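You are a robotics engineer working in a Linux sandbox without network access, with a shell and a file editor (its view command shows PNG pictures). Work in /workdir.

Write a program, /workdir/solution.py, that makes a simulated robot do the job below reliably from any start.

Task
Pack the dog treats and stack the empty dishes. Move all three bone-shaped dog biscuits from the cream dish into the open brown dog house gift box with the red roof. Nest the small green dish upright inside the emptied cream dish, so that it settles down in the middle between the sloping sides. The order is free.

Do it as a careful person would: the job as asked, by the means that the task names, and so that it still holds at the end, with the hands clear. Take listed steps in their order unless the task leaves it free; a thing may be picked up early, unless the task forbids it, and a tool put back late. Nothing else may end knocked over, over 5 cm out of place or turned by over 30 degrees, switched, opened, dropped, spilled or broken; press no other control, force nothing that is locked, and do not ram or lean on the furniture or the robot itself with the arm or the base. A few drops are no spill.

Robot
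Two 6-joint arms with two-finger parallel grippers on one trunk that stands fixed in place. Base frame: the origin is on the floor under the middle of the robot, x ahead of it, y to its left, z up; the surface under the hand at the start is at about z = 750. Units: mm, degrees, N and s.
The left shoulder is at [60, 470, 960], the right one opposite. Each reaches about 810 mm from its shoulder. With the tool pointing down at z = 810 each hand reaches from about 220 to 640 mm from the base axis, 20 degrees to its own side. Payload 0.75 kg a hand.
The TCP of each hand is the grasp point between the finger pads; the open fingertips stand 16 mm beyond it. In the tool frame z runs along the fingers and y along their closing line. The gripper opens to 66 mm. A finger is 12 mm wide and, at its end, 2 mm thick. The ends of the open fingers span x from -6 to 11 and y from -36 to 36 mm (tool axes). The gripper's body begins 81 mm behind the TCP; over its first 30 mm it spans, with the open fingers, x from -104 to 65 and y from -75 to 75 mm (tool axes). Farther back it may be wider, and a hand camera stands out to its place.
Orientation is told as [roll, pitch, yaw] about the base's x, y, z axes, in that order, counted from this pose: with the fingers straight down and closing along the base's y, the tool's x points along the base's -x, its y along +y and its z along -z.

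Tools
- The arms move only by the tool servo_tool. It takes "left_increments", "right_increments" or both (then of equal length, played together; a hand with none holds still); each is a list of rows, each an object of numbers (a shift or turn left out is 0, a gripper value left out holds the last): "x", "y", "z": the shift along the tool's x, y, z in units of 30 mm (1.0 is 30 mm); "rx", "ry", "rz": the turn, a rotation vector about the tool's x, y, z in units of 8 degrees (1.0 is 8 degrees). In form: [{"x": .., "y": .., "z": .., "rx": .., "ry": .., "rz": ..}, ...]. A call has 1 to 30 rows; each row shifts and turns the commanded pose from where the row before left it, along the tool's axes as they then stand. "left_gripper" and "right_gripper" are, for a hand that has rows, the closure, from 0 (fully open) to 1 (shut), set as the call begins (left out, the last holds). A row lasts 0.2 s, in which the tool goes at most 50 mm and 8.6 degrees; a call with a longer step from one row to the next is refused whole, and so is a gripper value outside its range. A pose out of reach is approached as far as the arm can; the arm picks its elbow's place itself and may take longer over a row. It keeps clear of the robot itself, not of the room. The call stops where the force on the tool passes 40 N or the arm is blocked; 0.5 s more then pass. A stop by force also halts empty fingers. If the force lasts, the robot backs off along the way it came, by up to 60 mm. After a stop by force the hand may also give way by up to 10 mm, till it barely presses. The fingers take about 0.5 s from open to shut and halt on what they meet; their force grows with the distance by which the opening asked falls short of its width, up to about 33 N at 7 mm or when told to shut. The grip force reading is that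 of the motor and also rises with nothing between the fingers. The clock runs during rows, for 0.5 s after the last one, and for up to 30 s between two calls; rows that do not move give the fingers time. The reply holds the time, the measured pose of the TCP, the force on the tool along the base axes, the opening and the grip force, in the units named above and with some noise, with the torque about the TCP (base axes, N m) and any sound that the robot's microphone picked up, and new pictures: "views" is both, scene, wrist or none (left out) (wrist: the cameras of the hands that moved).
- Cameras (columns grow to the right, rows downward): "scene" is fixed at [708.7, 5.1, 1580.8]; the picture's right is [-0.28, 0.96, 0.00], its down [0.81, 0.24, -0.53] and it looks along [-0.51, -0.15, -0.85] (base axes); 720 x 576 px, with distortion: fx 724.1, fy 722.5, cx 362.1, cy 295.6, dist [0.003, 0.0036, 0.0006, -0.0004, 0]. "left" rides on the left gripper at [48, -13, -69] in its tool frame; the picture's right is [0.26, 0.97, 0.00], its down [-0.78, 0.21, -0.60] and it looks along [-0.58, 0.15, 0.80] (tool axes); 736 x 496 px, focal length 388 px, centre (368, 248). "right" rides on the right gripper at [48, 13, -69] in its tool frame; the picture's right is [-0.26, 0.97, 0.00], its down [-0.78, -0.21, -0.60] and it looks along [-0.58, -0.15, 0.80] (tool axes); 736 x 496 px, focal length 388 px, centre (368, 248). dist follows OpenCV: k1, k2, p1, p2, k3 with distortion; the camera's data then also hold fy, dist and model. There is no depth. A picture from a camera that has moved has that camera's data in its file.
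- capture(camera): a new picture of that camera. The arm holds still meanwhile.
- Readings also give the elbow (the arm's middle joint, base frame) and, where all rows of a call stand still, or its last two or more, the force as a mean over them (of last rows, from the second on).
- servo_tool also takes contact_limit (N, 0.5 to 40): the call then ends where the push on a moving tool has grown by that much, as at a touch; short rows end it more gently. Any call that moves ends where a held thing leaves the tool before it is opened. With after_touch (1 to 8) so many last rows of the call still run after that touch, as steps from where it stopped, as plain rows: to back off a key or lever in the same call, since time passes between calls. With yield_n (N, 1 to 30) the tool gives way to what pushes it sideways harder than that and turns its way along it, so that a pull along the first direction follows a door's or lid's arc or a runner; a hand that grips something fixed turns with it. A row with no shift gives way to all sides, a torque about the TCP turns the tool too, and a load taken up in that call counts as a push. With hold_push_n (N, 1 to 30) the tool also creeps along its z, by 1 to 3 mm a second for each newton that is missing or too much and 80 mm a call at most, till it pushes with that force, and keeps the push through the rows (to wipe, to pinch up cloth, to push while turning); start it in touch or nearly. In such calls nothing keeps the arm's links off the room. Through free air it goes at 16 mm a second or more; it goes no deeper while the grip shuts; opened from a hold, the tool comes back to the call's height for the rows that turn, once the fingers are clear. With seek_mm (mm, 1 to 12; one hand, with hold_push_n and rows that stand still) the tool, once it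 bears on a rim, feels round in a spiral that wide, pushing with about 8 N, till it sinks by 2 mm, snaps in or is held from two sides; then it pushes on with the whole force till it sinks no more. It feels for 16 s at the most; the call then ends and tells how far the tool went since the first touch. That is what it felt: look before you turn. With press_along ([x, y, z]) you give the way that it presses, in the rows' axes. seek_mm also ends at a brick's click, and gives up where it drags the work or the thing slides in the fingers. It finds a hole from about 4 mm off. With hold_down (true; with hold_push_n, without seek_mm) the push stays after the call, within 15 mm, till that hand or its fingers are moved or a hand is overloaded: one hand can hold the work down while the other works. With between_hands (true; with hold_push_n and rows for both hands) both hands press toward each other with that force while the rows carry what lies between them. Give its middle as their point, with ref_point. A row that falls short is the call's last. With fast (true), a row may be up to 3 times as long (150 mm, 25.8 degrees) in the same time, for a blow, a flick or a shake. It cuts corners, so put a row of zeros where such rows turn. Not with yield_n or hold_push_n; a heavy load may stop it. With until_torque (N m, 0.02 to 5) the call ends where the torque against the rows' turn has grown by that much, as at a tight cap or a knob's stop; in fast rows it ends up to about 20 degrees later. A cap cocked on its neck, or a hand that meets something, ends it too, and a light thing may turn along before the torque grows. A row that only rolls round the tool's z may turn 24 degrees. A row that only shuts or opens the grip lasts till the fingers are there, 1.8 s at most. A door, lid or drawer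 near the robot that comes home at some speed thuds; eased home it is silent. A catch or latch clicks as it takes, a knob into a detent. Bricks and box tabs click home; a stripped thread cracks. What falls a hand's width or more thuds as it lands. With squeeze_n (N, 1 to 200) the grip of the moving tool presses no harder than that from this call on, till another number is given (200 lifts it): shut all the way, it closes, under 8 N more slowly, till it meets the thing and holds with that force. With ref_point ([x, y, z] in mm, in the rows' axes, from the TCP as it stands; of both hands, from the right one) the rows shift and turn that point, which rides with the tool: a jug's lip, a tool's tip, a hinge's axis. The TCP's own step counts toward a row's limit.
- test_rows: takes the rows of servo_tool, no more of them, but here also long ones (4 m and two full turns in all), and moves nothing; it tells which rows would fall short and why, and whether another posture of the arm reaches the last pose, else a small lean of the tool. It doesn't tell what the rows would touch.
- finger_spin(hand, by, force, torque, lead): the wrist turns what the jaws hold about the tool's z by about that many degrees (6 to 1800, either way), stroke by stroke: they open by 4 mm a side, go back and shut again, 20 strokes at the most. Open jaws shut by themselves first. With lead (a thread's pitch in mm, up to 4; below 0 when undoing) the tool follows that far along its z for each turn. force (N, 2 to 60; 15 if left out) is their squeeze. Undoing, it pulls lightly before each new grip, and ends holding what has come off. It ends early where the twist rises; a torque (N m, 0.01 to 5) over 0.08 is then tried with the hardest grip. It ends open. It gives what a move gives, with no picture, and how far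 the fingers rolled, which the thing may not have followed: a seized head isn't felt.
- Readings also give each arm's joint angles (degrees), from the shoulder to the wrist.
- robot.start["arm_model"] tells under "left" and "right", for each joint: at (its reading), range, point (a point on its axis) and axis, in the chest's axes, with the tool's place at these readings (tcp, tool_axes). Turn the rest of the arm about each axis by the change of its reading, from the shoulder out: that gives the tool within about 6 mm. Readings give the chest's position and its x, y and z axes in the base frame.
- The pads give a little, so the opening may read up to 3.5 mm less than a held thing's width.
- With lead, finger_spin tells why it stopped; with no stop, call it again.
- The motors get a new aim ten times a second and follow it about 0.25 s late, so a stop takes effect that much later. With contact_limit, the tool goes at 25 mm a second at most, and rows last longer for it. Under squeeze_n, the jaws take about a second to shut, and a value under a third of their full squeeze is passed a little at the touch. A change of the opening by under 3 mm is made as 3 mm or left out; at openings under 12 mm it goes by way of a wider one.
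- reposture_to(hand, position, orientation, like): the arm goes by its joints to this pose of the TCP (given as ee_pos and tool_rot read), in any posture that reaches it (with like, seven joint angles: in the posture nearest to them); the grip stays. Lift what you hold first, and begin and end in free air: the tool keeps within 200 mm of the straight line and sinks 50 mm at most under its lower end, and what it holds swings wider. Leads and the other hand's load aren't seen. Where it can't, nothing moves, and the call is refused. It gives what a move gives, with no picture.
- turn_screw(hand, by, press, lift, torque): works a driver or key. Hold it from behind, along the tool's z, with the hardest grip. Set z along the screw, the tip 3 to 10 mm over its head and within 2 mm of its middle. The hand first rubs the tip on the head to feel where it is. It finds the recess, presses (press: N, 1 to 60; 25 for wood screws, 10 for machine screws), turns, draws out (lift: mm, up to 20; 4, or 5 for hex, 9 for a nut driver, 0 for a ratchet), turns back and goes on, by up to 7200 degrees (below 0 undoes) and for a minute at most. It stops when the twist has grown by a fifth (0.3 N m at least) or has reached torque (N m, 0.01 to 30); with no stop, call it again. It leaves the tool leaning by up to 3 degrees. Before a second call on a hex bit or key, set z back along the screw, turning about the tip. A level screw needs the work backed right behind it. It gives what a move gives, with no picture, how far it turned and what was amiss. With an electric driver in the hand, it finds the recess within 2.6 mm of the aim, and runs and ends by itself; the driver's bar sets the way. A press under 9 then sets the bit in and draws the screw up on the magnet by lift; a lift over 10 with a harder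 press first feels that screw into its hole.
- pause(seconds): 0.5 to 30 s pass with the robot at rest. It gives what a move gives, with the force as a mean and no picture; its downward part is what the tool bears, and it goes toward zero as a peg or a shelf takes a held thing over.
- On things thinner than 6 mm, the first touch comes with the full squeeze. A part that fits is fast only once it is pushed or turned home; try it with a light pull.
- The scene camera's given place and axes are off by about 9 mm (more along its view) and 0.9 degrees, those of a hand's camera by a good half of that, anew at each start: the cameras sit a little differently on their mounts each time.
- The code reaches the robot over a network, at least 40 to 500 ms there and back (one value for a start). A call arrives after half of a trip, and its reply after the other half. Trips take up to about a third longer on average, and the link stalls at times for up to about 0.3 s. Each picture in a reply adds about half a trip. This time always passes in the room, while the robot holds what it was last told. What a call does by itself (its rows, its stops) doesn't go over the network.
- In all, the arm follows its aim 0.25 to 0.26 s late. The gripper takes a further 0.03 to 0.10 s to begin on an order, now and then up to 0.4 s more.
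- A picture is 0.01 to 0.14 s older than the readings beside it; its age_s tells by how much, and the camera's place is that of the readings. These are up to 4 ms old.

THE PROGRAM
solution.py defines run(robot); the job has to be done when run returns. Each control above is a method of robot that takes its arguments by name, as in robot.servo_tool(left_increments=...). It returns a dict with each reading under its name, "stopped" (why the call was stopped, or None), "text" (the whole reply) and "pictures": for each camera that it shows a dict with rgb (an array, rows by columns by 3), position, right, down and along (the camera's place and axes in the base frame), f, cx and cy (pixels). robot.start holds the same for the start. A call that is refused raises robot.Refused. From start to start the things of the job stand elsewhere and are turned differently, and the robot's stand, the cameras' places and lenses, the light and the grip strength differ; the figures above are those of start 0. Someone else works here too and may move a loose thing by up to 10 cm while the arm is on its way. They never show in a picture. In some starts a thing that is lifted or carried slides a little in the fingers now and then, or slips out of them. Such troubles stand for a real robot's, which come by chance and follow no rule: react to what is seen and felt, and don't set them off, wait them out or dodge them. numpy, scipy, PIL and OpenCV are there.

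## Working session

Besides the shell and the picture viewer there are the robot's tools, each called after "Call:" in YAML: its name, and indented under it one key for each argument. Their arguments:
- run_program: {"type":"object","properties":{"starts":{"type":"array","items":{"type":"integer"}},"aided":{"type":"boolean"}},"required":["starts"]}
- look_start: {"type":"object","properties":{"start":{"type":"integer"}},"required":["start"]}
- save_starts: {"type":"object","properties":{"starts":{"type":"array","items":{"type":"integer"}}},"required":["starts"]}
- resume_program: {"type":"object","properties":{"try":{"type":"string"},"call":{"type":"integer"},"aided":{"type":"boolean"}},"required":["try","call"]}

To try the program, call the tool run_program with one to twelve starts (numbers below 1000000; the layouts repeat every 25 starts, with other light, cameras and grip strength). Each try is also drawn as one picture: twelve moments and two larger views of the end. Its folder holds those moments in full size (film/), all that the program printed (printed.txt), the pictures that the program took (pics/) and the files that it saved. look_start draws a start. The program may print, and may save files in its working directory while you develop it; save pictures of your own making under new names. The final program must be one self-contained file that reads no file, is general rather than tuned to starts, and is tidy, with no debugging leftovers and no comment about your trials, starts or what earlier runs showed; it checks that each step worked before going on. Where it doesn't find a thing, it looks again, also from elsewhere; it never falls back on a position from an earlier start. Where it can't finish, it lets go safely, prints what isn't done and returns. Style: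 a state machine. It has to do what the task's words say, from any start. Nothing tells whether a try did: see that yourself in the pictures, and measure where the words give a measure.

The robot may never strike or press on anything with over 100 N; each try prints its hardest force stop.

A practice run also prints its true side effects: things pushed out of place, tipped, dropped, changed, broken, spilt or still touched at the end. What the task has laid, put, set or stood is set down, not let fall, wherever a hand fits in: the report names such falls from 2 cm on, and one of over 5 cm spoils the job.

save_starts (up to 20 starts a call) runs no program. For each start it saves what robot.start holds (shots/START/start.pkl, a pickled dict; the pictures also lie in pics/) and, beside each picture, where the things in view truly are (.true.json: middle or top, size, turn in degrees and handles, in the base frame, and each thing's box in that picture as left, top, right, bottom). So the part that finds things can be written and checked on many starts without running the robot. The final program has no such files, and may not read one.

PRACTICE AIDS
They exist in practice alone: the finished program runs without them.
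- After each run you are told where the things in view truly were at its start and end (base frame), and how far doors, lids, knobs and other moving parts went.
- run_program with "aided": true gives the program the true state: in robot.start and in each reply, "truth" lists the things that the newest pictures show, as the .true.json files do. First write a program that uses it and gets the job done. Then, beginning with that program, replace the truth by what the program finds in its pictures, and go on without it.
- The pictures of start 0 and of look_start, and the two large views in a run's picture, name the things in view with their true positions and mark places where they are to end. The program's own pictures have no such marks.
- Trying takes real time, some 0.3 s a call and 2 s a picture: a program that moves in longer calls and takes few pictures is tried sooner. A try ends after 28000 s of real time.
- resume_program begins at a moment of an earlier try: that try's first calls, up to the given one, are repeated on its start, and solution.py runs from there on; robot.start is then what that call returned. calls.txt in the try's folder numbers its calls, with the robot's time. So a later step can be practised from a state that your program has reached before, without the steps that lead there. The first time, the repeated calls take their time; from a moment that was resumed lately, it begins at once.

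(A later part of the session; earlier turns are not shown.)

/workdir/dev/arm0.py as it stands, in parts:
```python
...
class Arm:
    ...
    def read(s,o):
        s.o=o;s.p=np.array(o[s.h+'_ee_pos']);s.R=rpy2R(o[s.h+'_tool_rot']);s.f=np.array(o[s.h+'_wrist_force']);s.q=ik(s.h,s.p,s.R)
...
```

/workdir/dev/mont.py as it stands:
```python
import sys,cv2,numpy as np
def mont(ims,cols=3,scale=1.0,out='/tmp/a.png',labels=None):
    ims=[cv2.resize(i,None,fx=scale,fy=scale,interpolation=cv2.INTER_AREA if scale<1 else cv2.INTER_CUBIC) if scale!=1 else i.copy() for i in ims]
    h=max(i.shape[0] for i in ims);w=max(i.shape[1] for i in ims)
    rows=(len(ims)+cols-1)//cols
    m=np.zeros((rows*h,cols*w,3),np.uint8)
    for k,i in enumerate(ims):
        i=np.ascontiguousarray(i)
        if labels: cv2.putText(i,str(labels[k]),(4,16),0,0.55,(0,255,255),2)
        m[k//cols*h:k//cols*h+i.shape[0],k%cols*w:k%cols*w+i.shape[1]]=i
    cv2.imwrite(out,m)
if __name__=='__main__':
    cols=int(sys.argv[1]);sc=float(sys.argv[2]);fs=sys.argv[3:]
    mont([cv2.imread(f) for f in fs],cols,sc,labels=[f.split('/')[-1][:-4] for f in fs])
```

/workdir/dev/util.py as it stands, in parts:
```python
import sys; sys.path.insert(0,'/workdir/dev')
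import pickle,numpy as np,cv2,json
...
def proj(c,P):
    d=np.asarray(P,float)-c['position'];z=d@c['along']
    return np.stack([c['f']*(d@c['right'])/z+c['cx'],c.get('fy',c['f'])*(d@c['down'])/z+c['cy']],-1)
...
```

Call:
run_program:
  starts: [7,8,11]
  aided: true

```text
start 7: the program crashed; ended at 41 s after 18 calls; force stops 0; side effects: none; picture: runs/006_start7/film.png
truly, at the start (base frame, mm): dog biscuit middle [328.0, 4.0, 761.0], turned -87.0 degrees; dog house gift box middle [522.0, -28.0, 794.0], turned -83.0 degrees; dog biscuit middle [350.0, 0.0, 761.0], turned -94.0 degrees; dog biscuit middle [372.0, -4.0, 761.0], turned -88.0 degrees; bead dish middle [304.0, -161.0, 765.0], turned 104.0 degrees; treat dish middle [350.0, 0.0, 766.0], turned -90.0 degrees; gift box roof middle [544.0, -25.0, 850.0], turned to 200.0 degrees (shut 0.0, open 200.0); white card scrap middle [583.0, -190.0, 750.0], its own corners [[541.0, -135.0, 750.0], [541.0, -243.0, 750.0], [625.0, -244.0, 750.0], [625.0, -136.0, 750.0]], 100% lying open; small acrylic block middle [586.0, -320.0, 762.0], turned -85.0 degrees; dog stamp middle [672.0, -302.0, 769.0], turned -90.0 degrees; large acrylic block middle [673.0, -303.0, 758.0], turned 90.0 degrees; stamping platform lid middle [545.0, 240.0, 764.0], turned to -0.3 degrees (shut 0.0, open 180.0)
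truly, at the end (base frame, mm): dog biscuit middle [328.0, 4.0, 761.0], turned -87.0 degrees; dog house gift box middle [522.0, -28.0, 794.0], turned -83.0 degrees; dog biscuit middle [350.0, 0.0, 761.0], turned -94.0 degrees; dog biscuit middle [372.0, -4.0, 761.0], turned -88.0 degrees; bead dish middle [304.0, -161.0, 765.0], turned 104.0 degrees; treat dish middle [350.0, 0.0, 766.0], turned -90.0 degrees; gift box roof middle [544.0, -25.0, 850.0], turned to 200.0 degrees (shut 0.0, open 200.0); white card scrap middle [583.0, -190.0, 750.0], its own corners [[541.0, -135.0, 750.0], [541.0, -243.0, 750.0], [625.0, -244.0, 750.0], [625.0, -136.0, 750.0]], 100% lying open; small acrylic block middle [586.0, -320.0, 762.0], turned -85.0 degrees; cream card middle [490.0, 430.0, 750.0], its own corners [[450.0, 480.0, 750.0], [457.0, 375.0, 750.0], [531.0, 380.0, 750.0], [523.0, 485.0, 750.0]], 100% lying open; stamping platform lid middle [545.0, 240.0, 764.0], turned to -0.3 degrees (shut 0.0, open 180.0); stamping platform middle [549.0, 240.0, 759.0], turned -90.0 degrees; woof word stamp middle [565.0, 235.0, 760.0], turned 90.0 degrees; kraft card middle [500.0, 560.0, 750.0], its own corners [[468.0, 615.0, 750.0], [459.0, 511.0, 750.0], [532.0, 504.0, 750.0], [542.0, 609.0, 750.0]], 100% lying open; dog stamp middle [672.0, -302.0, 769.0], turned -90.0 degrees; large acrylic block middle [673.0, -303.0, 758.0], turned 90.0 degrees
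truly, parts that move: gift box roof turns from 0 (shut) to 200 (open) degrees: 200 at the start, 200 to 200 on the way, 200 at the end; stamping platform lid turns from 0 (shut) to 180 (open) degrees: -0.3 at the start, -0.3 to -0.3 on the way, -0.3 at the end
5 -0.   0.4] rot [-0.2 -0.3  0.1] F [-10.4 -18.   -5.6] op 66.0 0.1 dq [ 15.91   9.   -22.51  -1.55  48.4   22.61] eq [ 0.22 -0.07  0.03 -0.41  0.04  0.22] 
cream t=27.8 [310.1  -2.3 886. ] err [ 1.2  0.5 -1.2] rot [ 0.2 -0.2  0.1] F [ -5.5 -10.    1.3] op 66.0 0.1 dq [  3.32  15.72 -13.16   0.41  -2.56  58.33] eq [-0.07  0.08  0.09 -0.07 -0.44 -0.13] 
cream t=29.1 [330.   -1.2 836. ] err [ 0.8 -0.8 -0.6] rot [-0.1 -0.1  0.1] F [-12.3 -20.7   1.2] op 66.0 0.1 dq [-1.74  5.56 -0.64  0.07 -4.64 -1.68] eq [-0.06 -0.01  0.14 -0.15 -0.1  -0.09] 
cream t=32.6 [351.2 -20.  836. ] err [-1.6 -2.  -5.4] rot [-0.7  0.5 -0. ] F [ 2.7  5.9 -5.6] op 66.0 0.1 dq [ -2.9   -1.12   2.     0.15  -0.91 -92.87] eq [ 0.03  0.51  0.12 -0.01  0.22  0.06] 
cream t=34.9 [ 288.2 -100.2  876.6] err [1.2 0.1 3.1] rot [ 0.1 -0.3 -0.1] F [10.8 13.9 -3.9] op 66.0 0.0 dq [  1.2  -34.03  52.77   0.01 -44.6   36.17] eq [-0.04 -0.32 -0.21 -0.42  0.33  0.36] 
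green t=36.6 [ 266.8 -208.1  915. ] err [1.1 2.3 3.7] rot [ 0.7 -0.6  0.1] F [-1.2  2.2 -9.1] op 66.0 0.2 dq [-6.58 -8.47 -0.83  0.42 34.5  -0.36] eq [ 0.1  -0.45 -0.23 -0.   -0.22  0.  ] 
green t=38.1 [ 288.5 -180.6  845. ] err [ 0.7 -0.6  1.2] rot [ 0.3 -0.3  0.1] F [ -8.6 -11.2   2.1] op 66.0 0.1 dq [ -0.1   13.61  -2.29   0.   -10.42  -0.  ] eq [-0.09 -0.36  0.27 -0.13 -0.31 -0.1 ] 
green t=40.7 [ 240.6 -199.3  824.3] err [12.4  4.6  8.3] rot [-10.5   1.3  14.2] F [ 9.5 10.7 -3.4] op 66.0 0.0 dq [   7.64  -10.3    38.77 -163.94  -32.64 -129.3 ] eq [ -6.05  -1.92  -8.2  219.22 -14.29 120.8 ] 
Traceback (most recent call last):
  File "solution.py", line 112, in run
    shot('green',gr,200,0,0,60)
    ~~~~^^^^^^^^^^^^^^^^^^^^^^^
  File "solution.py", line 93, in shot
    if r is not None: a.go(*r,tag=tag,views='wrist',still=1,step=35,turn=7)
                      ~~~~^^^^^^^^^^^^^^^^^^^^^^^^^^^^^^^^^^^^^^^^^^^^^^^^^
  File "solution.py", line 59, in go
    r=s.send(poses,**kw)
  File "solution.py", line 45, in send
    o=s.r.servo_tool(**{s.h+'_increments':rows[i:i+30]},**k)
Refused: row 1 steps farther than a row can; nothing moved

start 8: the program crashed; ended at 21 s after 9 calls; force stops 1, the hardest at 40 N; side effects: none; picture: runs/006_start8/film.png
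truly, at the start (base frame, mm): dog biscuit middle [328.0, 4.0, 761.0], turned -87.0 degrees; dog house gift box middle [555.0, -36.0, 794.0], turned -137.0 degrees; dog biscuit middle [350.0, 0.0, 761.0], turned -94.0 degrees; dog biscuit middle [372.0, -4.0, 761.0], turned -88.0 degrees; bead dish middle [325.0, -296.0, 765.0], turned 82.0 degrees; treat dish middle [350.0, 0.0, 766.0], turned -90.0 degrees; gift box roof middle [570.0, -51.0, 850.0], turned to 200.0 degrees (shut 0.0, open 200.0); stamping platform lid middle [545.0, 240.0, 764.0], turned to -0.3 degrees (shut 0.0, open 180.0); stamping platform middle [549.0, 240.0, 759.0], turned -90.0 degrees; woof word stamp middle [565.0, 235.0, 760.0], turned 90.0 degrees; white card scrap middle [583.0, -190.0, 750.0], its own corners [[541.0, -135.0, 750.0], [541.0, -243.0, 750.0], [625.0, -244.0, 750.0], [625.0, -136.0, 750.0]], 100% lying open
truly, at the end (base frame, mm): dog biscuit middle [328.0, 4.0, 761.0], turned -87.0 degrees; dog house gift box middle [555.0, -36.0, 794.0], turned -137.0 degrees; dog biscuit middle [350.0, 0.0, 761.0], turned -94.0 degrees; dog biscuit middle [372.0, -4.0, 761.0], turned -88.0 degrees; bead dish middle [325.0, -296.0, 765.0], turned 82.0 degrees; treat dish middle [350.0, 0.0, 766.0], turned -90.0 degrees; gift box roof middle [570.0, -51.0, 850.0], turned to 200.0 degrees (shut 0.0, open 200.0); white card scrap middle [583.0, -190.0, 750.0], its own corners [[541.0, -135.0, 750.0], [541.0, -243.0, 750.0], [625.0, -244.0, 750.0], [625.0, -136.0, 750.0]], 100% lying open; small acrylic block middle [586.0, -320.0, 762.0], turned -85.0 degrees; dog stamp middle [672.0, -302.0, 769.0], turned -90.0 degrees; large acrylic block middle [673.0, -303.0, 758.0],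 turned 90.0 degrees; brown ink pad lid middle [822.0, -138.0, 768.0], turned -57.0 degrees; woof word stamp middle [565.0, 235.0, 760.0], turned 90.0 degrees; stamping platform lid middle [545.0, 240.0, 764.0], turned to -0.3 degrees (shut 0.0, open 180.0); kraft card offcut middle [725.0, 160.0, 750.0], its own corners [[731.0, 200.0, 750.0], [688.0, 145.0, 750.0], [719.0, 120.0, 750.0], [762.0, 175.0, 750.0]], 100% lying open; brown ink pad middle [822.0, -138.0, 760.0], turned -57.0 degrees
truly, parts that move: gift box roof turns from 0 (shut) to 200 (open) degrees: 200 at the start, 200 to 200 on the way, 200 at the end; stamping platform lid turns from 0 (shut) to 180 (open) degrees: -0.3 at the start, -0.3 to -0.3 on the way, -0.3 at the end
61  0.74 -0.51 -1.3 ] 
 t=5.9 [ 300. -330. 1050.] err [-2.7 -0.4  4.7] rot [ 0.9 -0.8  0. ] F [12.1  6.6  6.6] op 66.1 0.1 dq [-18.96 -14.58  28.41  -0.04 -14.39 -18.86] eq [-0.06 -1.27  0.27  0.38 -0.15 -0.08] 
fing t=7.5 [ 300. -330. 1050.] err [-0.4 -1.4  0.5] rot [ 0.1 -0.  -0.2] F [-9.9 -4.4 -7.6] op 36.1 0.1 dq [ 0.06  1.27 -0.27 -0.38  0.15  0.08] eq [-0.27 -0.24  0.12  0.09  0.06 -0.08] 
 t=9.1 [ 300. -330. 1050.] err [ 0.  -1.2  0.2] rot [ 0.1  0.1 -0.2] F [-8.6 -6.2 -6.3] op 66.1 0.1 dq [ 0.27  0.24 -0.12 -0.09 -0.06  0.08] eq [-0.31 -0.09  0.05  0.14  0.08 -0.12] 
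box t=11.7 [ 443.4 -133.8 1001.3] err [-2.2  1.5 -0.3] rot [0.3 0.3 0.4] F [-15.2 -13.9  -4.7] op 66.1 0.0 dq [ 11.3   35.59 -33.36  -0.14 -17.27 -30.14] eq [ 0.12 -0.14  0.27  0.46 -0.13 -0.29] 
box t=13.4 [500.6 -83.7 949.2] err [ 1.6 -1.3 -0.5] rot [-0.3  0.4 -0.2] F [-21.7 -18.4  -6.5] op 66.1 0.1 dq [ -0.12  18.81 -21.38  -0.46   2.57   0.29] eq [-0.23  0.55 -0.97  0.1   0.92 -0.02] 
box t=16.5 [507.6 -40.1 937.6] err [ 1.   0.1 -2.1] rot [-0.3  0.1 -0. ] F [-24.5 -24.5  -6.7] op 66.1 0.2 dq [  3.07  11.37 -18.8   -0.85   6.95  72.89] eq [ 0.01  0.79 -1.15 -0.22  0.65  0.02] 
box t=20.0 [544.7 -82.5 937.6] err [-15.2  16.5 -12.2] rot [ 10.1  10.3 -55.2] F [-5.7 -6.1 -2.9] op 66.1 0.1 dq [  -5.69   -0.79    1.15    1.71   -0.65 -145.77] eq [ 2.2   0.73  0.76 -0.39 -0.43 59.21] stopped in row 14 (right hand): the force on the tool passed its limit at 40 N (the readings are from after the stop); the commanded pose is now the measured one
Traceback (most recent call last):
  File "solution.py", line 101, in run
    shot('box',top,160,-20,35,30)
    ~~~~^^^^^^^^^^^^^^^^^^^^^^^^^
  File "solution.py", line 93, in shot
    if r is not None: a.go(*r,tag=tag,views='wrist',still=1,step=35,turn=7)
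                      ~~~~^^^^^^^^^^^^^^^^^^^^^^^^^^^^^^^^^^^^^^^^^^^^^^^^^
  File "solution.py", line 59, in go
    r=s.send(poses,**kw)
  File "solution.py", line 45, in send
    o=s.r.servo_tool(**{s.h+'_increments':rows[i:i+30]},**k)
Refused: row 1 steps farther than a row can; nothing moved

start 11: the program crashed; ended at 42 s after 18 calls; force stops 0; side effects: none; picture: runs/006_start11/film.png
truly, at the start (base frame, mm): dog biscuit middle [278.0, 54.0, 761.0], turned -87.0 degrees; dog house gift box middle [435.0, -25.0, 794.0], turned -142.0 degrees; dog biscuit middle [300.0, 50.0, 761.0], turned -94.0 degrees; dog biscuit middle [322.0, 46.0, 761.0], turned -88.0 degrees; bead dish middle [243.0, -220.0, 765.0], turned 127.0 degrees; treat dish middle [300.0, 50.0, 766.0], turned -90.0 degrees; gift box roof middle [448.0, -42.0, 850.0], turned to 200.0 degrees (shut 0.0, open 200.0); white card scrap middle [533.0, -139.0, 750.0], its own corners [[491.0, -85.0, 750.0], [491.0, -193.0, 750.0], [575.0, -194.0, 750.0], [575.0, -86.0, 750.0]], 100% lying open; stamping platform lid middle [495.0, 290.0, 764.0], turned to -0.3 degrees (shut 0.0, open 180.0); small acrylic block middle [536.0, -270.0, 762.0], turned -85.0 degrees; stamping platform middle [499.0, 290.0, 759.0], turned -90.0 degrees; woof word stamp middle [515.0, 285.0, 760.0], turned 90.0 degrees; dog stamp middle [622.0, -251.0, 769.0], turned -90.0 degrees; large acrylic block middle [623.0, -253.0, 758.0], turned 90.0 degrees
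truly, at the end (base frame, mm): dog biscuit middle [278.0, 54.0, 761.0], turned -87.0 degrees; dog house gift box middle [435.0, -25.0, 794.0], turned -142.0 degrees; dog biscuit middle [300.0, 50.0, 761.0], turned -94.0 degrees; dog biscuit middle [322.0, 46.0, 761.0], turned -88.0 degrees; bead dish middle [243.0, -220.0, 765.0], turned 127.0 degrees; treat dish middle [300.0, 50.0, 766.0], turned -90.0 degrees; gift box roof middle [448.0, -42.0, 850.0], turned to 200.0 degrees (shut 0.0, open 200.0); small acrylic block middle [536.0, -270.0, 762.0], turned -85.0 degrees; stamping platform lid middle [495.0, 290.0, 764.0], turned to -0.3 degrees (shut 0.0, open 180.0); white card scrap middle [533.0, -139.0, 750.0], its own corners [[491.0, -85.0, 750.0], [491.0, -193.0, 750.0], [575.0, -194.0, 750.0], [575.0, -86.0, 750.0]], 100% lying open; stamping platform middle [499.0, 290.0, 759.0], turned -90.0 degrees; cream card middle [440.0, 480.0, 750.0], its own corners [[399.0, 530.0, 750.0], [407.0, 425.0, 750.0], [481.0, 430.0, 750.0], [473.0, 535.0, 750.0]], 100% lying open; woof word stamp middle [515.0, 285.0, 760.0], turned 90.0 degrees; dog stamp middle [622.0, -251.0, 769.0], turned -90.0 degrees; large acrylic block middle [623.0, -253.0, 758.0], turned 90.0 degrees; kraft card middle [450.0, 610.0, 750.0], its own corners [[418.0, 666.0, 750.0], [409.0, 561.0, 750.0], [482.0, 554.0, 750.0], [491.0, 659.0, 750.0]], 100% lying open
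truly, parts that move: gift box roof turns from 0 (shut) to 200 (open) degrees: 200 at the start, 200 to 200 on the way, 200 at the end; stamping platform lid turns from 0 (shut) to 180 (open) degrees: -0.3 at the start, -0.3 to -0.3 on the way, -0.3 at the end
9 -0.8 -3.5] rot [-0.2 -0.2 -0.5] F [ -7.1 -17.1  -4.1] op 66.1 0.0 dq [ 17.19  23.3  -43.34  -2.9   55.36  24.21] eq [-0.12  0.21  0.33 -0.3  -0.44  0.45] 
cream t=27.9 [260.6  42.9 886. ] err [-2.  -1.1 -2.2] rot [-0.6 -0.2 -0.1] F [ -7.3 -19.9  -0.2] op 66.1 0.2 dq [  3.53  16.26 -15.84   0.3   -0.52  57.96] eq [ 0.3   0.05  0.33 -0.4   0.08  0.49] 
cream t=29.2 [280.3  46.4 836. ] err [ 0.1  1.2 -0.9] rot [ 0.2 -0.4 -0.1] F [ -9.5 -20.7   1.5] op 66.1 0.2 dq [-2.04  5.56 -1.21  0.4  -4.82 -2.22] eq [ 0.14  0.07  0.04 -0.29 -0.42  0.33] 
cream t=32.8 [303.6  30.3 836. ] err [-1.2 -1.  -5.1] rot [-0.5  0.3  0.2] F [ 7.7 17.7 -4.1] op 66.1 0.1 dq [ -2.99  -1.41   2.54   0.29  -0.82 -93.18] eq [ 0.03  0.49  0.07  0.09 -0.   -0.17] 
cream t=35.1 [250.6 -56.9 876.6] err [ 0.2 -2.3  3.8] rot [-0.  -0.8  0.2] F [ 7.4 12.3 -4. ] op 66.1 0.0 dq [  1.15 -35.75  57.36  -0.09 -47.17  36.35] eq [ 0.13 -0.84  0.48 -1.29  0.05  0.73] 
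green t=37.5 [ 207.6 -268.4  915. ] err [-1.   2.8  3.8] rot [ 0.8 -0.6  0.1] F [ 5.2 10.7 -2.1] op 66.1 0.0 dq [-11.56 -26.07  19.95   1.29  31.42  -0.73] eq [ 0.56 -0.75 -0.11 -0.01 -0.14  0.46] 
green t=39.0 [ 228.2 -240.2  845. ] err [1.5 2.4 2.4] rot [ 0.6 -0.4  0.2] F [-7.9 -7.8  2.9] op 66.1 0.0 dq [ -0.56  16.3   -0.61   0.01 -14.7   -0.46] eq [ 0.04 -0.31 -0.22  0.   -0.16 -0.16] 
green t=41.7 [ 183.  -258.   827.8] err [13.5  6.   8.3] rot [-8.2  0.4 12.7] F [ 6.6  7.5 -0.2] op 66.1 0.0 dq [  11.84  -10.84   34.36 -153.45  -28.67 -135.95] eq [ -9.14  -2.17  -7.06 207.75 -13.84 131.08] 
Traceback (most recent call last):
  File "solution.py", line 112, in run
    shot('green',gr,200,0,0,60)
    ~~~~^^^^^^^^^^^^^^^^^^^^^^^
  File "solution.py", line 93, in shot
    if r is not None: a.go(*r,tag=tag,views='wrist',still=1,step=35,turn=7)
                      ~~~~^^^^^^^^^^^^^^^^^^^^^^^^^^^^^^^^^^^^^^^^^^^^^^^^^
  File "solution.py", line 59, in go
    r=s.send(poses,**kw)
  File "solution.py", line 45, in send
    o=s.r.servo_tool(**{s.h+'_increments':rows[i:i+30]},**k)
Refused: row 1 steps farther than a row can; nothing moved
```

```bash
cd /workdir; ls runs/006_start7/pics/*right.png | xargs -n1 basename | tr '\n' ' '; python3 - <<'E'
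from dev.util import *
import glob
fs=[]
for s,idx in ((7,[2,4,8,9,13]),(11,[2,3,4,8,9,13]),(8,[3])):
    f=sorted(glob.glob(f'runs/006_start{s}/pics/*right.png'));fs+=[f[i] for i in idx]
mont([cv2.imread(f) for f in fs],4,0.66)
E
```

```text
000_right.png 004_right.png 006_right.png 008_right.png 009_right.png 010_right.png 012_right.png 013_right.png 014_right.png 016_right.png 017_right.png 018_right.png 020_right.png 021_right.png 022_right.png 
```

View /tmp/a.png

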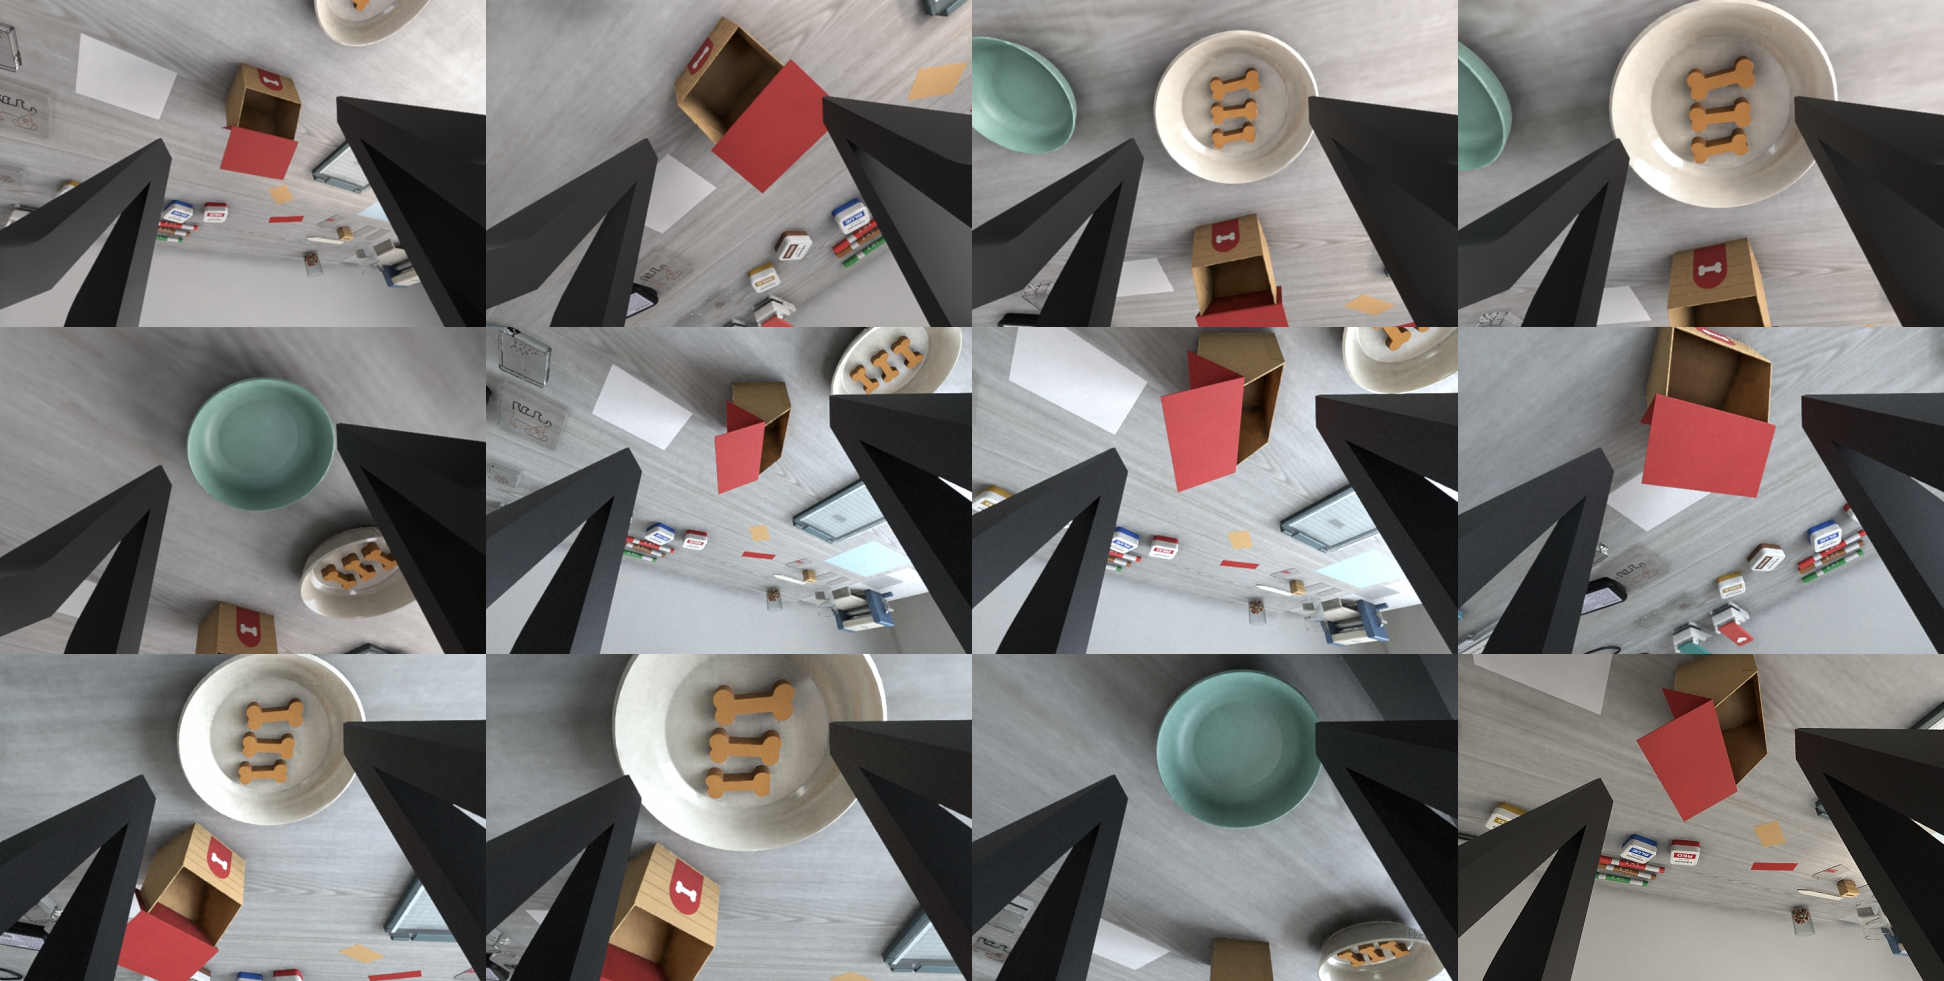

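```bash
cd /workdir; python3 - <<'E'
from dev.util import *
np.set_printoptions(precision=2,suppress=True,linewidth=200)
for s in range(0,40):
    st=pickle.load(open(f'shots/{s}/start.pkl','rb'));c=st['pictures']['scene']
    T=json.load(open(f'shots/{s}/pics/000_scene.true.json'))['things']
    im=cv2.GaussianBlur(c['rgb'].astype(np.float32),(0,0),1.0)
    g=np.stack(np.meshgrid(np.arange(260,600,10.),np.arange(-400,300,10.),[750.]),-1).reshape(-1,3)
    uv=proj(c,g).round().astype(int);ok=(uv>=0).all(1)&(uv<[720,576]).all(1)
    px=im[uv[ok,1],uv[ok,0]];L=np.log(px+4)
    a0,b0=np.median(L[:,0]-L[:,1]),np.median(L[:,1]-L[:,2]);y0=np.median(px[:,1])
    L=np.log(im+4);A=L[...,0]-L[...,1]-a0;B=L[...,1]-L[...,2]-b0;Y=im[...,1]/y0
    out=f'{s:2d} tab {a0:5.2f} {b0:5.2f} {y0:3.0f} '
    def crop(n):
        b=[t for t in T if t['name']==n][0]['box'];sl=np.s_[max(b[1],0):b[3],max(b[0],0):b[2]];return A[sl].ravel(),B[sl].ravel(),Y[sl].ravel()
    def m(n,f):
        try: a,b,y=crop(n)
        except IndexError: return n[:5]+' none'
        k=f(a,b,y);return '| %5.2f %5.2f %4.2f '%(np.median(a[k]),np.median(b[k]),np.median(y[k]))
    out+=m('bead dish',lambda a,b,y:a<np.percentile(a,60))+m('gift box roof',lambda a,b,y:a>np.percentile(a,60))+m('dog house gift box',lambda a,b,y:(b>0.25)&(a<0.6))+m('dog biscuit',lambda a,b,y:a+b>np.percentile(a+b,75))+m('treat dish',lambda a,b,y:(y>np.percentile(y,60))&(a+b<0.4))
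    print(out)
E
```

```text
 0 tab -0.01 -0.03 150 | -0.24  0.06 0.88 |  1.03  0.01 0.29 |  0.25  0.33 0.26 |  0.35  0.52 0.63 |  0.03  0.06 1.11 
 1 tab -0.07 -0.02 154 | -0.24  0.04 0.94 |  0.93 -0.01 0.39 |  0.26  0.33 0.42 |  0.33  0.53 0.72 |  0.02  0.05 1.18 
 2 tab -0.02 -0.05 182 | -0.22  0.06 0.81 |  0.85 -0.02 0.47 |  0.23  0.32 0.40 |  0.33  0.49 0.62 |  0.03  0.06 0.98 
 3 tab -0.01 -0.00 141 | -0.24  0.06 0.87 |  1.00  0.02 0.33 |  0.23  0.33 0.47 |  0.37  0.53 0.49 |  0.03  0.05 1.15 
 4 tab  0.02  0.01 135 | -0.23  0.05 0.88 |  0.94 -0.01 0.42 |  0.23  0.34 0.40 |  0.34  0.52 0.57 |  0.03  0.06 1.14 
 5 tab  0.02  0.01 130 | -0.24  0.06 0.89 |  0.97  0.01 0.32 |  0.28  0.35 0.32 |  0.35  0.48 0.67 |  0.03  0.06 1.05 
 6 tab -0.00  0.03 162 | -0.24  0.08 0.70 |  0.93  0.01 0.35 |  0.30  0.43 0.20 |  0.35  0.51 0.52 |  0.02  0.04 0.99 
 7 tab  0.08  0.05 181 | -0.24  0.05 0.90 |  0.99  0.01 0.38 |  0.16  0.30 1.09 |  0.34  0.50 0.76 | -0.06  0.02 1.32 
 8 tab -0.00  0.02 161 | -0.25  0.06 0.70 |  0.62  0.01 0.60 |  0.21  0.33 0.40 |  0.34  0.50 0.52 |  0.02  0.03 1.06 
 9 tab  0.10  0.08 164 | -0.23  0.05 0.95 |  0.99  0.04 0.28 |  0.19  0.31 0.86 |  0.33  0.48 0.67 | -0.03  0.02 1.40 
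10 tab  0.01  0.04 159 | -0.23  0.06 0.86 |  0.93  0.00 0.35 |  0.29  0.35 0.26 |  0.36  0.50 0.53 |  0.04  0.06 0.99 
11 tab -0.02 -0.02 120 | -0.25  0.07 0.79 |  0.92 -0.01 0.49 |  0.24  0.35 0.37 |  0.35  0.52 0.61 |  0.02  0.05 1.09 
12 tab  0.04  0.03 141 | -0.24  0.06 0.90 |  0.96  0.01 0.34 |  0.27  0.41 0.30 |  0.36  0.52 0.59 |  0.03  0.06 1.04 
13 tab -0.01  0.01 167 | -0.25  0.06 0.82 |  0.98  0.01 0.38 |  0.47  0.66 0.22 |  0.33  0.47 0.68 |  0.02  0.03 1.35 
14 tab -0.01 -0.04 169 | -0.23  0.07 0.78 |  0.98  0.02 0.30 |  0.31  0.40 0.16 |  0.34  0.52 0.57 |  0.03  0.06 1.05 
15 tab -0.10 -0.09 153 | -0.24  0.05 0.93 |  1.01 -0.01 0.37 |  0.22  0.30 0.77 |  0.33  0.48 0.72 |  0.02  0.04 1.37 
16 tab  0.05  0.02 121 | -0.25  0.05 0.95 |  0.97 -0.01 0.43 |  0.23  0.28 0.60 |  0.35  0.51 0.73 |  0.01  0.03 1.32 
17 tab -0.00 -0.04 155 | -0.23  0.05 0.91 |  0.95  0.00 0.36 |  0.36  0.44 0.15 |  0.35  0.52 0.54 |  0.03  0.06 1.06 
18 tab  0.01 -0.00 159 | -0.23  0.05 0.92 |  0.99  0.00 0.33 |  0.38  0.47 0.18 |  0.34  0.51 0.63 |  0.03  0.06 1.07 
19 tab  0.04 -0.02 139 | -0.24  0.05 0.92 |  0.96 -0.00 0.38 |  0.22  0.30 0.44 |  0.33  0.43 0.68 |  0.02  0.05 1.18 
20 tab -0.01 -0.01 151 | -0.23  0.06 0.88 |  0.96  0.00 0.34 |  0.29  0.35 0.23 |  0.35  0.49 0.60 |  0.04  0.07 0.99 
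21 tab  0.00 -0.06 153 | -0.26  0.05 0.96 |  1.01  0.01 0.33 |  0.22  0.32 0.82 |  0.36  0.50 0.62 |  0.03  0.06 1.28 
22 tab  0.10  0.03 120 | -0.25  0.05 0.94 |  0.95  0.01 0.34 |  0.22  0.30 0.87 |  0.37  0.52 0.62 |  0.03  0.05 1.26 
23 tab  0.01 -0.00 125 | -0.23  0.05 0.91 |  0.95 -0.01 0.44 |  0.28  0.35 0.41 |  0.34  0.49 0.69 |  0.03  0.05 1.22 
24 tab  0.01 -0.06 132 | -0.24  0.06 0.84 |  0.95  0.00 0.35 |  0.25  0.35 0.39 |  0.37  0.51 0.49 |  0.04  0.07 0.96 
25 tab  0.00 -0.00 158 | -0.24  0.07 0.91 |  1.01  0.03 0.32 |  0.23  0.34 0.53 |  0.36  0.51 0.42 |  0.03  0.06 1.04 
26 tab  0.07  0.10 129 | -0.25  0.05 0.90 |  0.98  0.01 0.41 |  0.29  0.36 0.49 |  0.34  0.51 0.77 |  0.03  0.05 1.33 
27 tab  0.04  0.04 135 | -0.24  0.05 0.84 |  0.98 -0.01 0.40 |  0.22  0.29 0.60 |  0.36  0.52 0.63 |  0.02  0.04 1.16 
28 tab -0.01  0.01 136 | -0.23  0.06 0.87 |  0.94  0.02 0.37 |  0.26  0.36 0.32 |  0.36  0.49 0.61 |  0.04  0.07 1.05 
29 tab  0.00  0.03 149 | -0.25  0.05 0.90 |  0.97 -0.01 0.46 |  0.23  0.31 0.81 |  0.33  0.50 0.80 |  0.01  0.03 1.46 
30 tab  0.00 -0.05 174 | -0.23  0.07 0.82 |  0.96 -0.00 0.37 |  0.29  0.38 0.13 |  0.34  0.50 0.67 |  0.02  0.05 1.13 
31 tab -0.00  0.01 140 | -0.23  0.05 0.92 |  1.03  0.01 0.32 |  0.21  0.31 0.74 |  0.35  0.50 0.68 |  0.03  0.05 1.19 
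32 tab  0.01 -0.02 151 | -0.25  0.06 0.89 |  1.01  0.01 0.36 |  0.23  0.33 0.92 |  0.37  0.53 0.56 |  0.04  0.07 1.24 
33 tab -0.00  0.02 159 | -0.22  0.09 0.78 |  0.84 -0.02 0.46 |  0.23  0.36 0.35 |  0.34  0.49 0.51 |  0.03  0.05 0.98 
34 tab  0.01 -0.01 160 | -0.22  0.07 0.78 |  0.99  0.03 0.31 |  0.34  0.39 0.16 |  0.33  0.49 0.58 |  0.02  0.05 0.95 
35 tab  0.01  0.03 130 | -0.24  0.05 0.91 |  0.98  0.00 0.33 |  0.36  0.39 0.15 |  0.36  0.52 0.62 |  0.04  0.07 1.11 
36 tab  0.01  0.01 139 | -0.26  0.05 0.88 |  0.96  0.02 0.48 |  0.33  0.36 0.56 |  0.37  0.54 0.79 |  0.03  0.05 1.41 
37 tab  0.04  0.01 160 | -0.24  0.05 0.88 |  0.99  0.01 0.36 |  0.23  0.34 0.56 |  0.42  0.58 0.35 |  0.04  0.07 1.11 
38 tab -0.01  0.01 157 | -0.24  0.06 0.81 |  0.97 -0.00 0.41 |  0.38  0.38 0.36 |  0.35  0.50 0.69 |  0.03  0.05 1.13 
39 tab  0.04  0.03 149 | -0.24  0.07 0.92 |  1.02  0.03 0.33 |  0.24  0.36 0.53 |  0.36  0.52 0.62 |  0.04  0.07 1.03 
```

```bash
mkdir -p /workdir/src; cd /workdir; cat > src/10_base.py <<'E'
"""Pack three dog biscuits into the dog house box and nest the green dish in the cream dish.

Things are found by fitting their outlines to the pictures. The hands close in on them under
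their own cameras, and a state machine checks each step before it goes on.
Units: mm, degrees, N. A pose is a 4 x 4 matrix.
"""
import cv2
import numpy as np
from scipy.spatial.transform import Rotation

TABLE_Z = 750.0
HANDS = ("right", "left")
SIDE = {"right": 1.0, "left": -1.0}
UP = np.array([0.0, 0.0, 1.0])


# ---------------------------------------------------------------------------- geometry

def turn(x=0.0, y=0.0, z=0.0):
    """The rotation matrix of a rotation vector."""
    return cv2.Rodrigues(np.radians([float(x), float(y), float(z)]))[0]


def turn_of(rotation):
    return Rotation.from_matrix(rotation).as_rotvec(degrees=True)


def frame(position=(0, 0, 0), rotation=np.eye(3)):
    pose = np.eye(4)
    pose[:3, :3], pose[:3, 3] = rotation, position
    return pose


def place(pose):
    return pose[:3, 3]


def axes(pose):
    return pose[:3, :3]


def inverse(pose):
    return frame(-axes(pose).T @ place(pose), axes(pose).T)


def apply(pose, points):
    return np.asarray(points, float) @ axes(pose).T + place(pose)


def shifted(pose, shift):
    return frame(place(pose) + shift, axes(pose))


def upright(x, y, z=TABLE_Z, yaw=0.0):
    return frame((x, y, z), turn(z=yaw))


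def bearing(vector):
    return float(np.degrees(np.arctan2(vector[1], vector[0])))


def yaw_of(pose):
    return bearing(pose[:3, 0])


def tilt_of(pose):
    return float(np.degrees(np.arccos(np.clip(pose[2, 2], -1, 1))))


def apart(first, second):
    """The level distance between two poses."""
    return float(np.linalg.norm(first[:2, 3] - second[:2, 3]))


def unit(vectors):
    return vectors / np.maximum(np.linalg.norm(vectors, axis=-1, keepdims=True), 1e-9)


def ramp(value, low, high):
    return np.clip((value - low) / (high - low), 0.0, 1.0)


def ring(radius, z, count=48):
    angle = np.linspace(0, 2 * np.pi, count, endpoint=False)
    return np.stack([radius * np.cos(angle), radius * np.sin(angle), np.full(count, float(z))], 1)
E
cat > dev/v0.py <<'E'
exec(open('/workdir/src/10_base.py').read())
import sys,glob,json,pickle; sys.path.insert(0,'/workdir/dev')
from mont import mont
from scipy.optimize import least_squares
def mount_nominal(h):
    s=SIDE[h]
    R=np.array([[-0.256*s,0.967,0],[-0.777,-0.206*s,-0.595],[-0.576,-0.1525*s,0.803]]).T
    u,_,v=np.linalg.svd(R);return frame((48.0,12.6*s,-69.3),u@v)
def load(f):
    c=json.load(open(f[:-4]+'.json'));c={k:np.array(v) if isinstance(v,list) else v for k,v in c.items()}
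    c['rgb']=cv2.imread(f)[...,::-1].copy();return c
class View:
    def __init__(s,c,white=None):
        s.rgb=cv2.GaussianBlur(c['rgb'].astype(np.float32),(0,0),0.8)
        R=np.stack([c['right'],c['down'],c['along']],1);u,_,v=np.linalg.svd(R)
        s.pose=frame(c['position'],u@v);s.f=np.array([c['f'],c.get('fy',c['f'])]);s.c=np.array([c['cx'],c['cy']])-0.5
        L=np.log(s.rgb+4);a=L[...,0]-L[...,1];b=L[...,1]-L[...,2];k=(s.rgb[...,1]>70)&(np.abs(a)<0.2)&(np.abs(b)<0.2)
        s.a=a-np.median(a[k]);s.b=b-np.median(b[k]);s.y=s.rgb[...,1]/np.median(s.rgb[...,1][k])
    def project(s,P):
        d=(P-place(s.pose))@axes(s.pose);return d[...,:2]/np.maximum(d[...,2:],1)*s.f+s.c
    def inside(s,uv,m=3): return (uv>m).all(-1)&(uv<np.array(s.rgb.shape[1::-1])-1-m).all(-1)
    def edges(s,uv,n,gate,reach):
        t=np.arange(-reach-3,reach+3.01,0.5)
        g=(uv[:,None]+t[:,None]*n[:,None]).astype(np.float32)
        smp=lambda im:cv2.remap(im,g[...,0],g[...,1],cv2.INTER_LINEAR,borderMode=cv2.BORDER_REPLICATE)
        c=smp(s.rgb);d=np.linalg.norm(c[:,8:-4]-c[:,4:-8],axis=2)
        if gate is not None:
            k=smp(gate);gt=np.clip(k[:,:-12]-k[:,12:],0,1);gt=gt>0.4*gt.max(1,keepdims=True)+0.05
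        else: gt=1
        t=t[6:-6];sc=np.minimum(d,25+0.1*d)*gt*np.exp(-0.5*(t/reach)**2)
        pk=np.zeros(d.shape,bool);pk[:,1:-1]=(d[:,1:-1]>=d[:,:-2])&(d[:,1:-1]>d[:,2:]);sc=sc*pk
        i=np.clip(sc.argmax(1),1,len(t)-2);r=np.arange(len(i));l,m,h=d[r,i-1],d[r,i],d[r,i+1]
        return t[i]+0.25*(l-h)/np.minimum(l-2*m+h,-1e-6),sc[r,i]
def hull_samples(view,pose,V,step=6):
    uv=view.project(apply(pose,V));h=cv2.convexHull(uv.astype(np.float32),returnPoints=False)[:,0]
    dep=((apply(pose,V)-place(view.pose))@axes(view.pose))[:,2]
    I,J,F,N=[],[],[],[];c=uv[h].mean(0)
    for i,j in zip(h,np.roll(h,-1)):
        e=uv[j]-uv[i];L=np.linalg.norm(e);k=max(1,int(L/step));n=np.array([e[1],-e[0]])/L
        if n@(uv[i]-c)<0:n=-n
        for f in (np.arange(k)+.5)/k: I.append(i);J.append(j);F.append(f*dep[i]/(f*dep[i]+(1-f)*dep[j]));N.append(n)
    return np.array(I),np.array(J),np.array(F)[:,None],np.array(N)
def draw(im,uv,col=(0,255,0),S=1):
    for p in uv: cv2.circle(im,tuple(np.round((p*S+(S-1)/2)*8).astype(int).tolist()),8,col,-1,cv2.LINE_AA,3)
def delta(x): return frame(x[:3],turn(*x[3:6]))
E
cat > dev/cal_f.py <<'E'
from dev.v0 import *
np.set_printoptions(precision=2,suppress=True,linewidth=200)
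data=[]
for s in range(0,24):
    st=pickle.load(open(f'shots/{s}/start.pkl','rb'))
    for h in HANDS: data.append(((s,h),st['pictures'][h],66.))
for l in pickle.load(open('runs/003_start0/log.pkl','rb')):
    o=l['o']
    if 'right' in o['pictures'] and 10<o['right_opening']<60: data.append(((0,'right'),o['pictures']['right'],o['right_opening']))
for s in(7,8,11): data.append(((s,'right'),load(f'runs/006_start{s}/pics/004_right.png'),36.1))
keys=sorted(set(d[0] for d in data));X={k:np.zeros(6) for k in keys}
sh=np.array([-1.5,8.5,0,1.5,-16.9,16.1,3.7,18.0,16.])
def verts(sh,g,s):
    return np.array([[x,s*(g/2+y),z] for xs,ys,z in((sh[0:2],sh[2:4],sh[8]),(sh[4:6],sh[6:8],sh[8]-40)) for x in xs for y in ys])
views=[View(d[1]) for d in data]
sig=np.array([3,3,3,.35,.35,.35])
for reach in(40,25,12,6,3,3,2):
    obs=[]
    for (k,c,g),v in zip(data,views):
        v.pose=mount_nominal(k[1])@delta(X[k])
        for s in(1,-1):
            V=verts(sh,g,s);I,J,F,N=hull_samples(v,np.eye(4),V,5);P=V[I]*(1-F)+V[J]*F;uv=v.project(P)
            ok=v.inside(uv)&(P[:,2]>-15);I,J,F,N,uv=I[ok],J[ok],F[ok],N[ok],uv[ok]
            t,sc=v.edges(uv,N,(1-ramp(v.y,0.35,0.7)).astype(np.float32),reach);ok=sc>10
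            obs.append((k,v,g,s,I[ok],J[ok],F[ok],N[ok],(uv+N*t[:,None])[ok]))
    def res(o,sh,x):
        k,v,g,s,I,J,F,N,T=o;v.pose=mount_nominal(k[1])@delta(x);V=verts(sh,g,s)
        return ((v.project(V[I]*(1-F)+V[J]*F)-T)*N).sum(1)
    for k in keys:
        oo=[o for o in obs if o[0]==k]
        X[k]=least_squares(lambda x:np.concatenate([res(o,sh,x) for o in oo]+[x/sig]),X[k],loss='soft_l1',f_scale=max(0.5,reach/6)).x
    if reach<=12:
        import scipy.sparse as sp
        idx=[0,1,2,3,4,5,6,7]
        def f(z):
            s2=sh.copy();s2[idx]=z[:8];return np.concatenate([res(o,s2,z[8+6*keys.index(o[0]):][:6]) for o in obs]+[(z[8:].reshape(-1,6)/sig).ravel()])
        z=np.concatenate([sh[idx]]+[X[k] for k in keys]);n=len(f(z));S=sp.lil_matrix((n,len(z)));r=0
        for o in obs:
            m=len(o[4]);S[r:r+m,:8]=1;j=8+6*keys.index(o[0]);S[r:r+m,j:j+6]=1;r+=m
        for j in range(len(z)-8): S[r+j,8+j]=1
        z=least_squares(f,z,jac_sparsity=S,loss='soft_l1',f_scale=0.5,max_nfev=25,x_scale='jac').x;sh[idx]=z[:8]
        for i,k in enumerate(keys): X[k]=z[8+6*i:][:6]
        print(reach,sh,np.median(np.abs(f(z))))
A=np.array([place(mount_nominal(k[1])@delta(X[k]))-place(mount_nominal(k[1])) for k in keys]);print(A.mean(0),A.std(0),np.abs(A).max(0),np.array([X[k][3:] for k in keys]).std(0))
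pickle.dump(X,open('dev/mounts.pkl','wb'))
ims=[]
for i in(0,3,49,len(data)-1):
    (k,c,g),v=data[i],views[i];v.pose=mount_nominal(k[1])@delta(X[k]);im=cv2.resize(c['rgb'][...,::-1],None,fx=2,fy=2)
    for s in(1,-1):
        V=verts(sh,g,s);I,J,F,N=hull_samples(v,np.eye(4),V,5);draw(im,v.project(V[I]*(1-F)+V[J]*F),S=2)
    ims.append(im[180:700,250:1200])
mont(ims,2,0.9)
E
time python3 -m dev.cal_f
```

```text
12 [ -1.42   8.54  -0.05   1.62 -15.49  16.57   3.73  18.88  16.  ] 0.10526049760379148
6 [ -0.9    9.05  -0.05   1.63 -14.99  17.07   3.72  18.89  16.  ] 0.09102025693486629
3 [ -0.88   9.07  -0.05   1.64 -14.96  17.09   3.73  18.88  16.  ] 0.08827246384541063
3 [ -0.87   9.08  -0.06   1.64 -14.96  17.11   3.73  18.88  16.  ] 0.08788465924315236
2 [ -0.86   9.09  -0.05   1.64 -14.95  17.11   3.73  18.89  16.  ] 0.0860970326762282
[ 0.18 -0.41 -0.75] [4.27 2.84 5.33] [ 8.72  8.62 11.9 ] [0.33 0.3  0.27]
real	0m14.680s
user	0m14.255s
sys	0m0.560s
```

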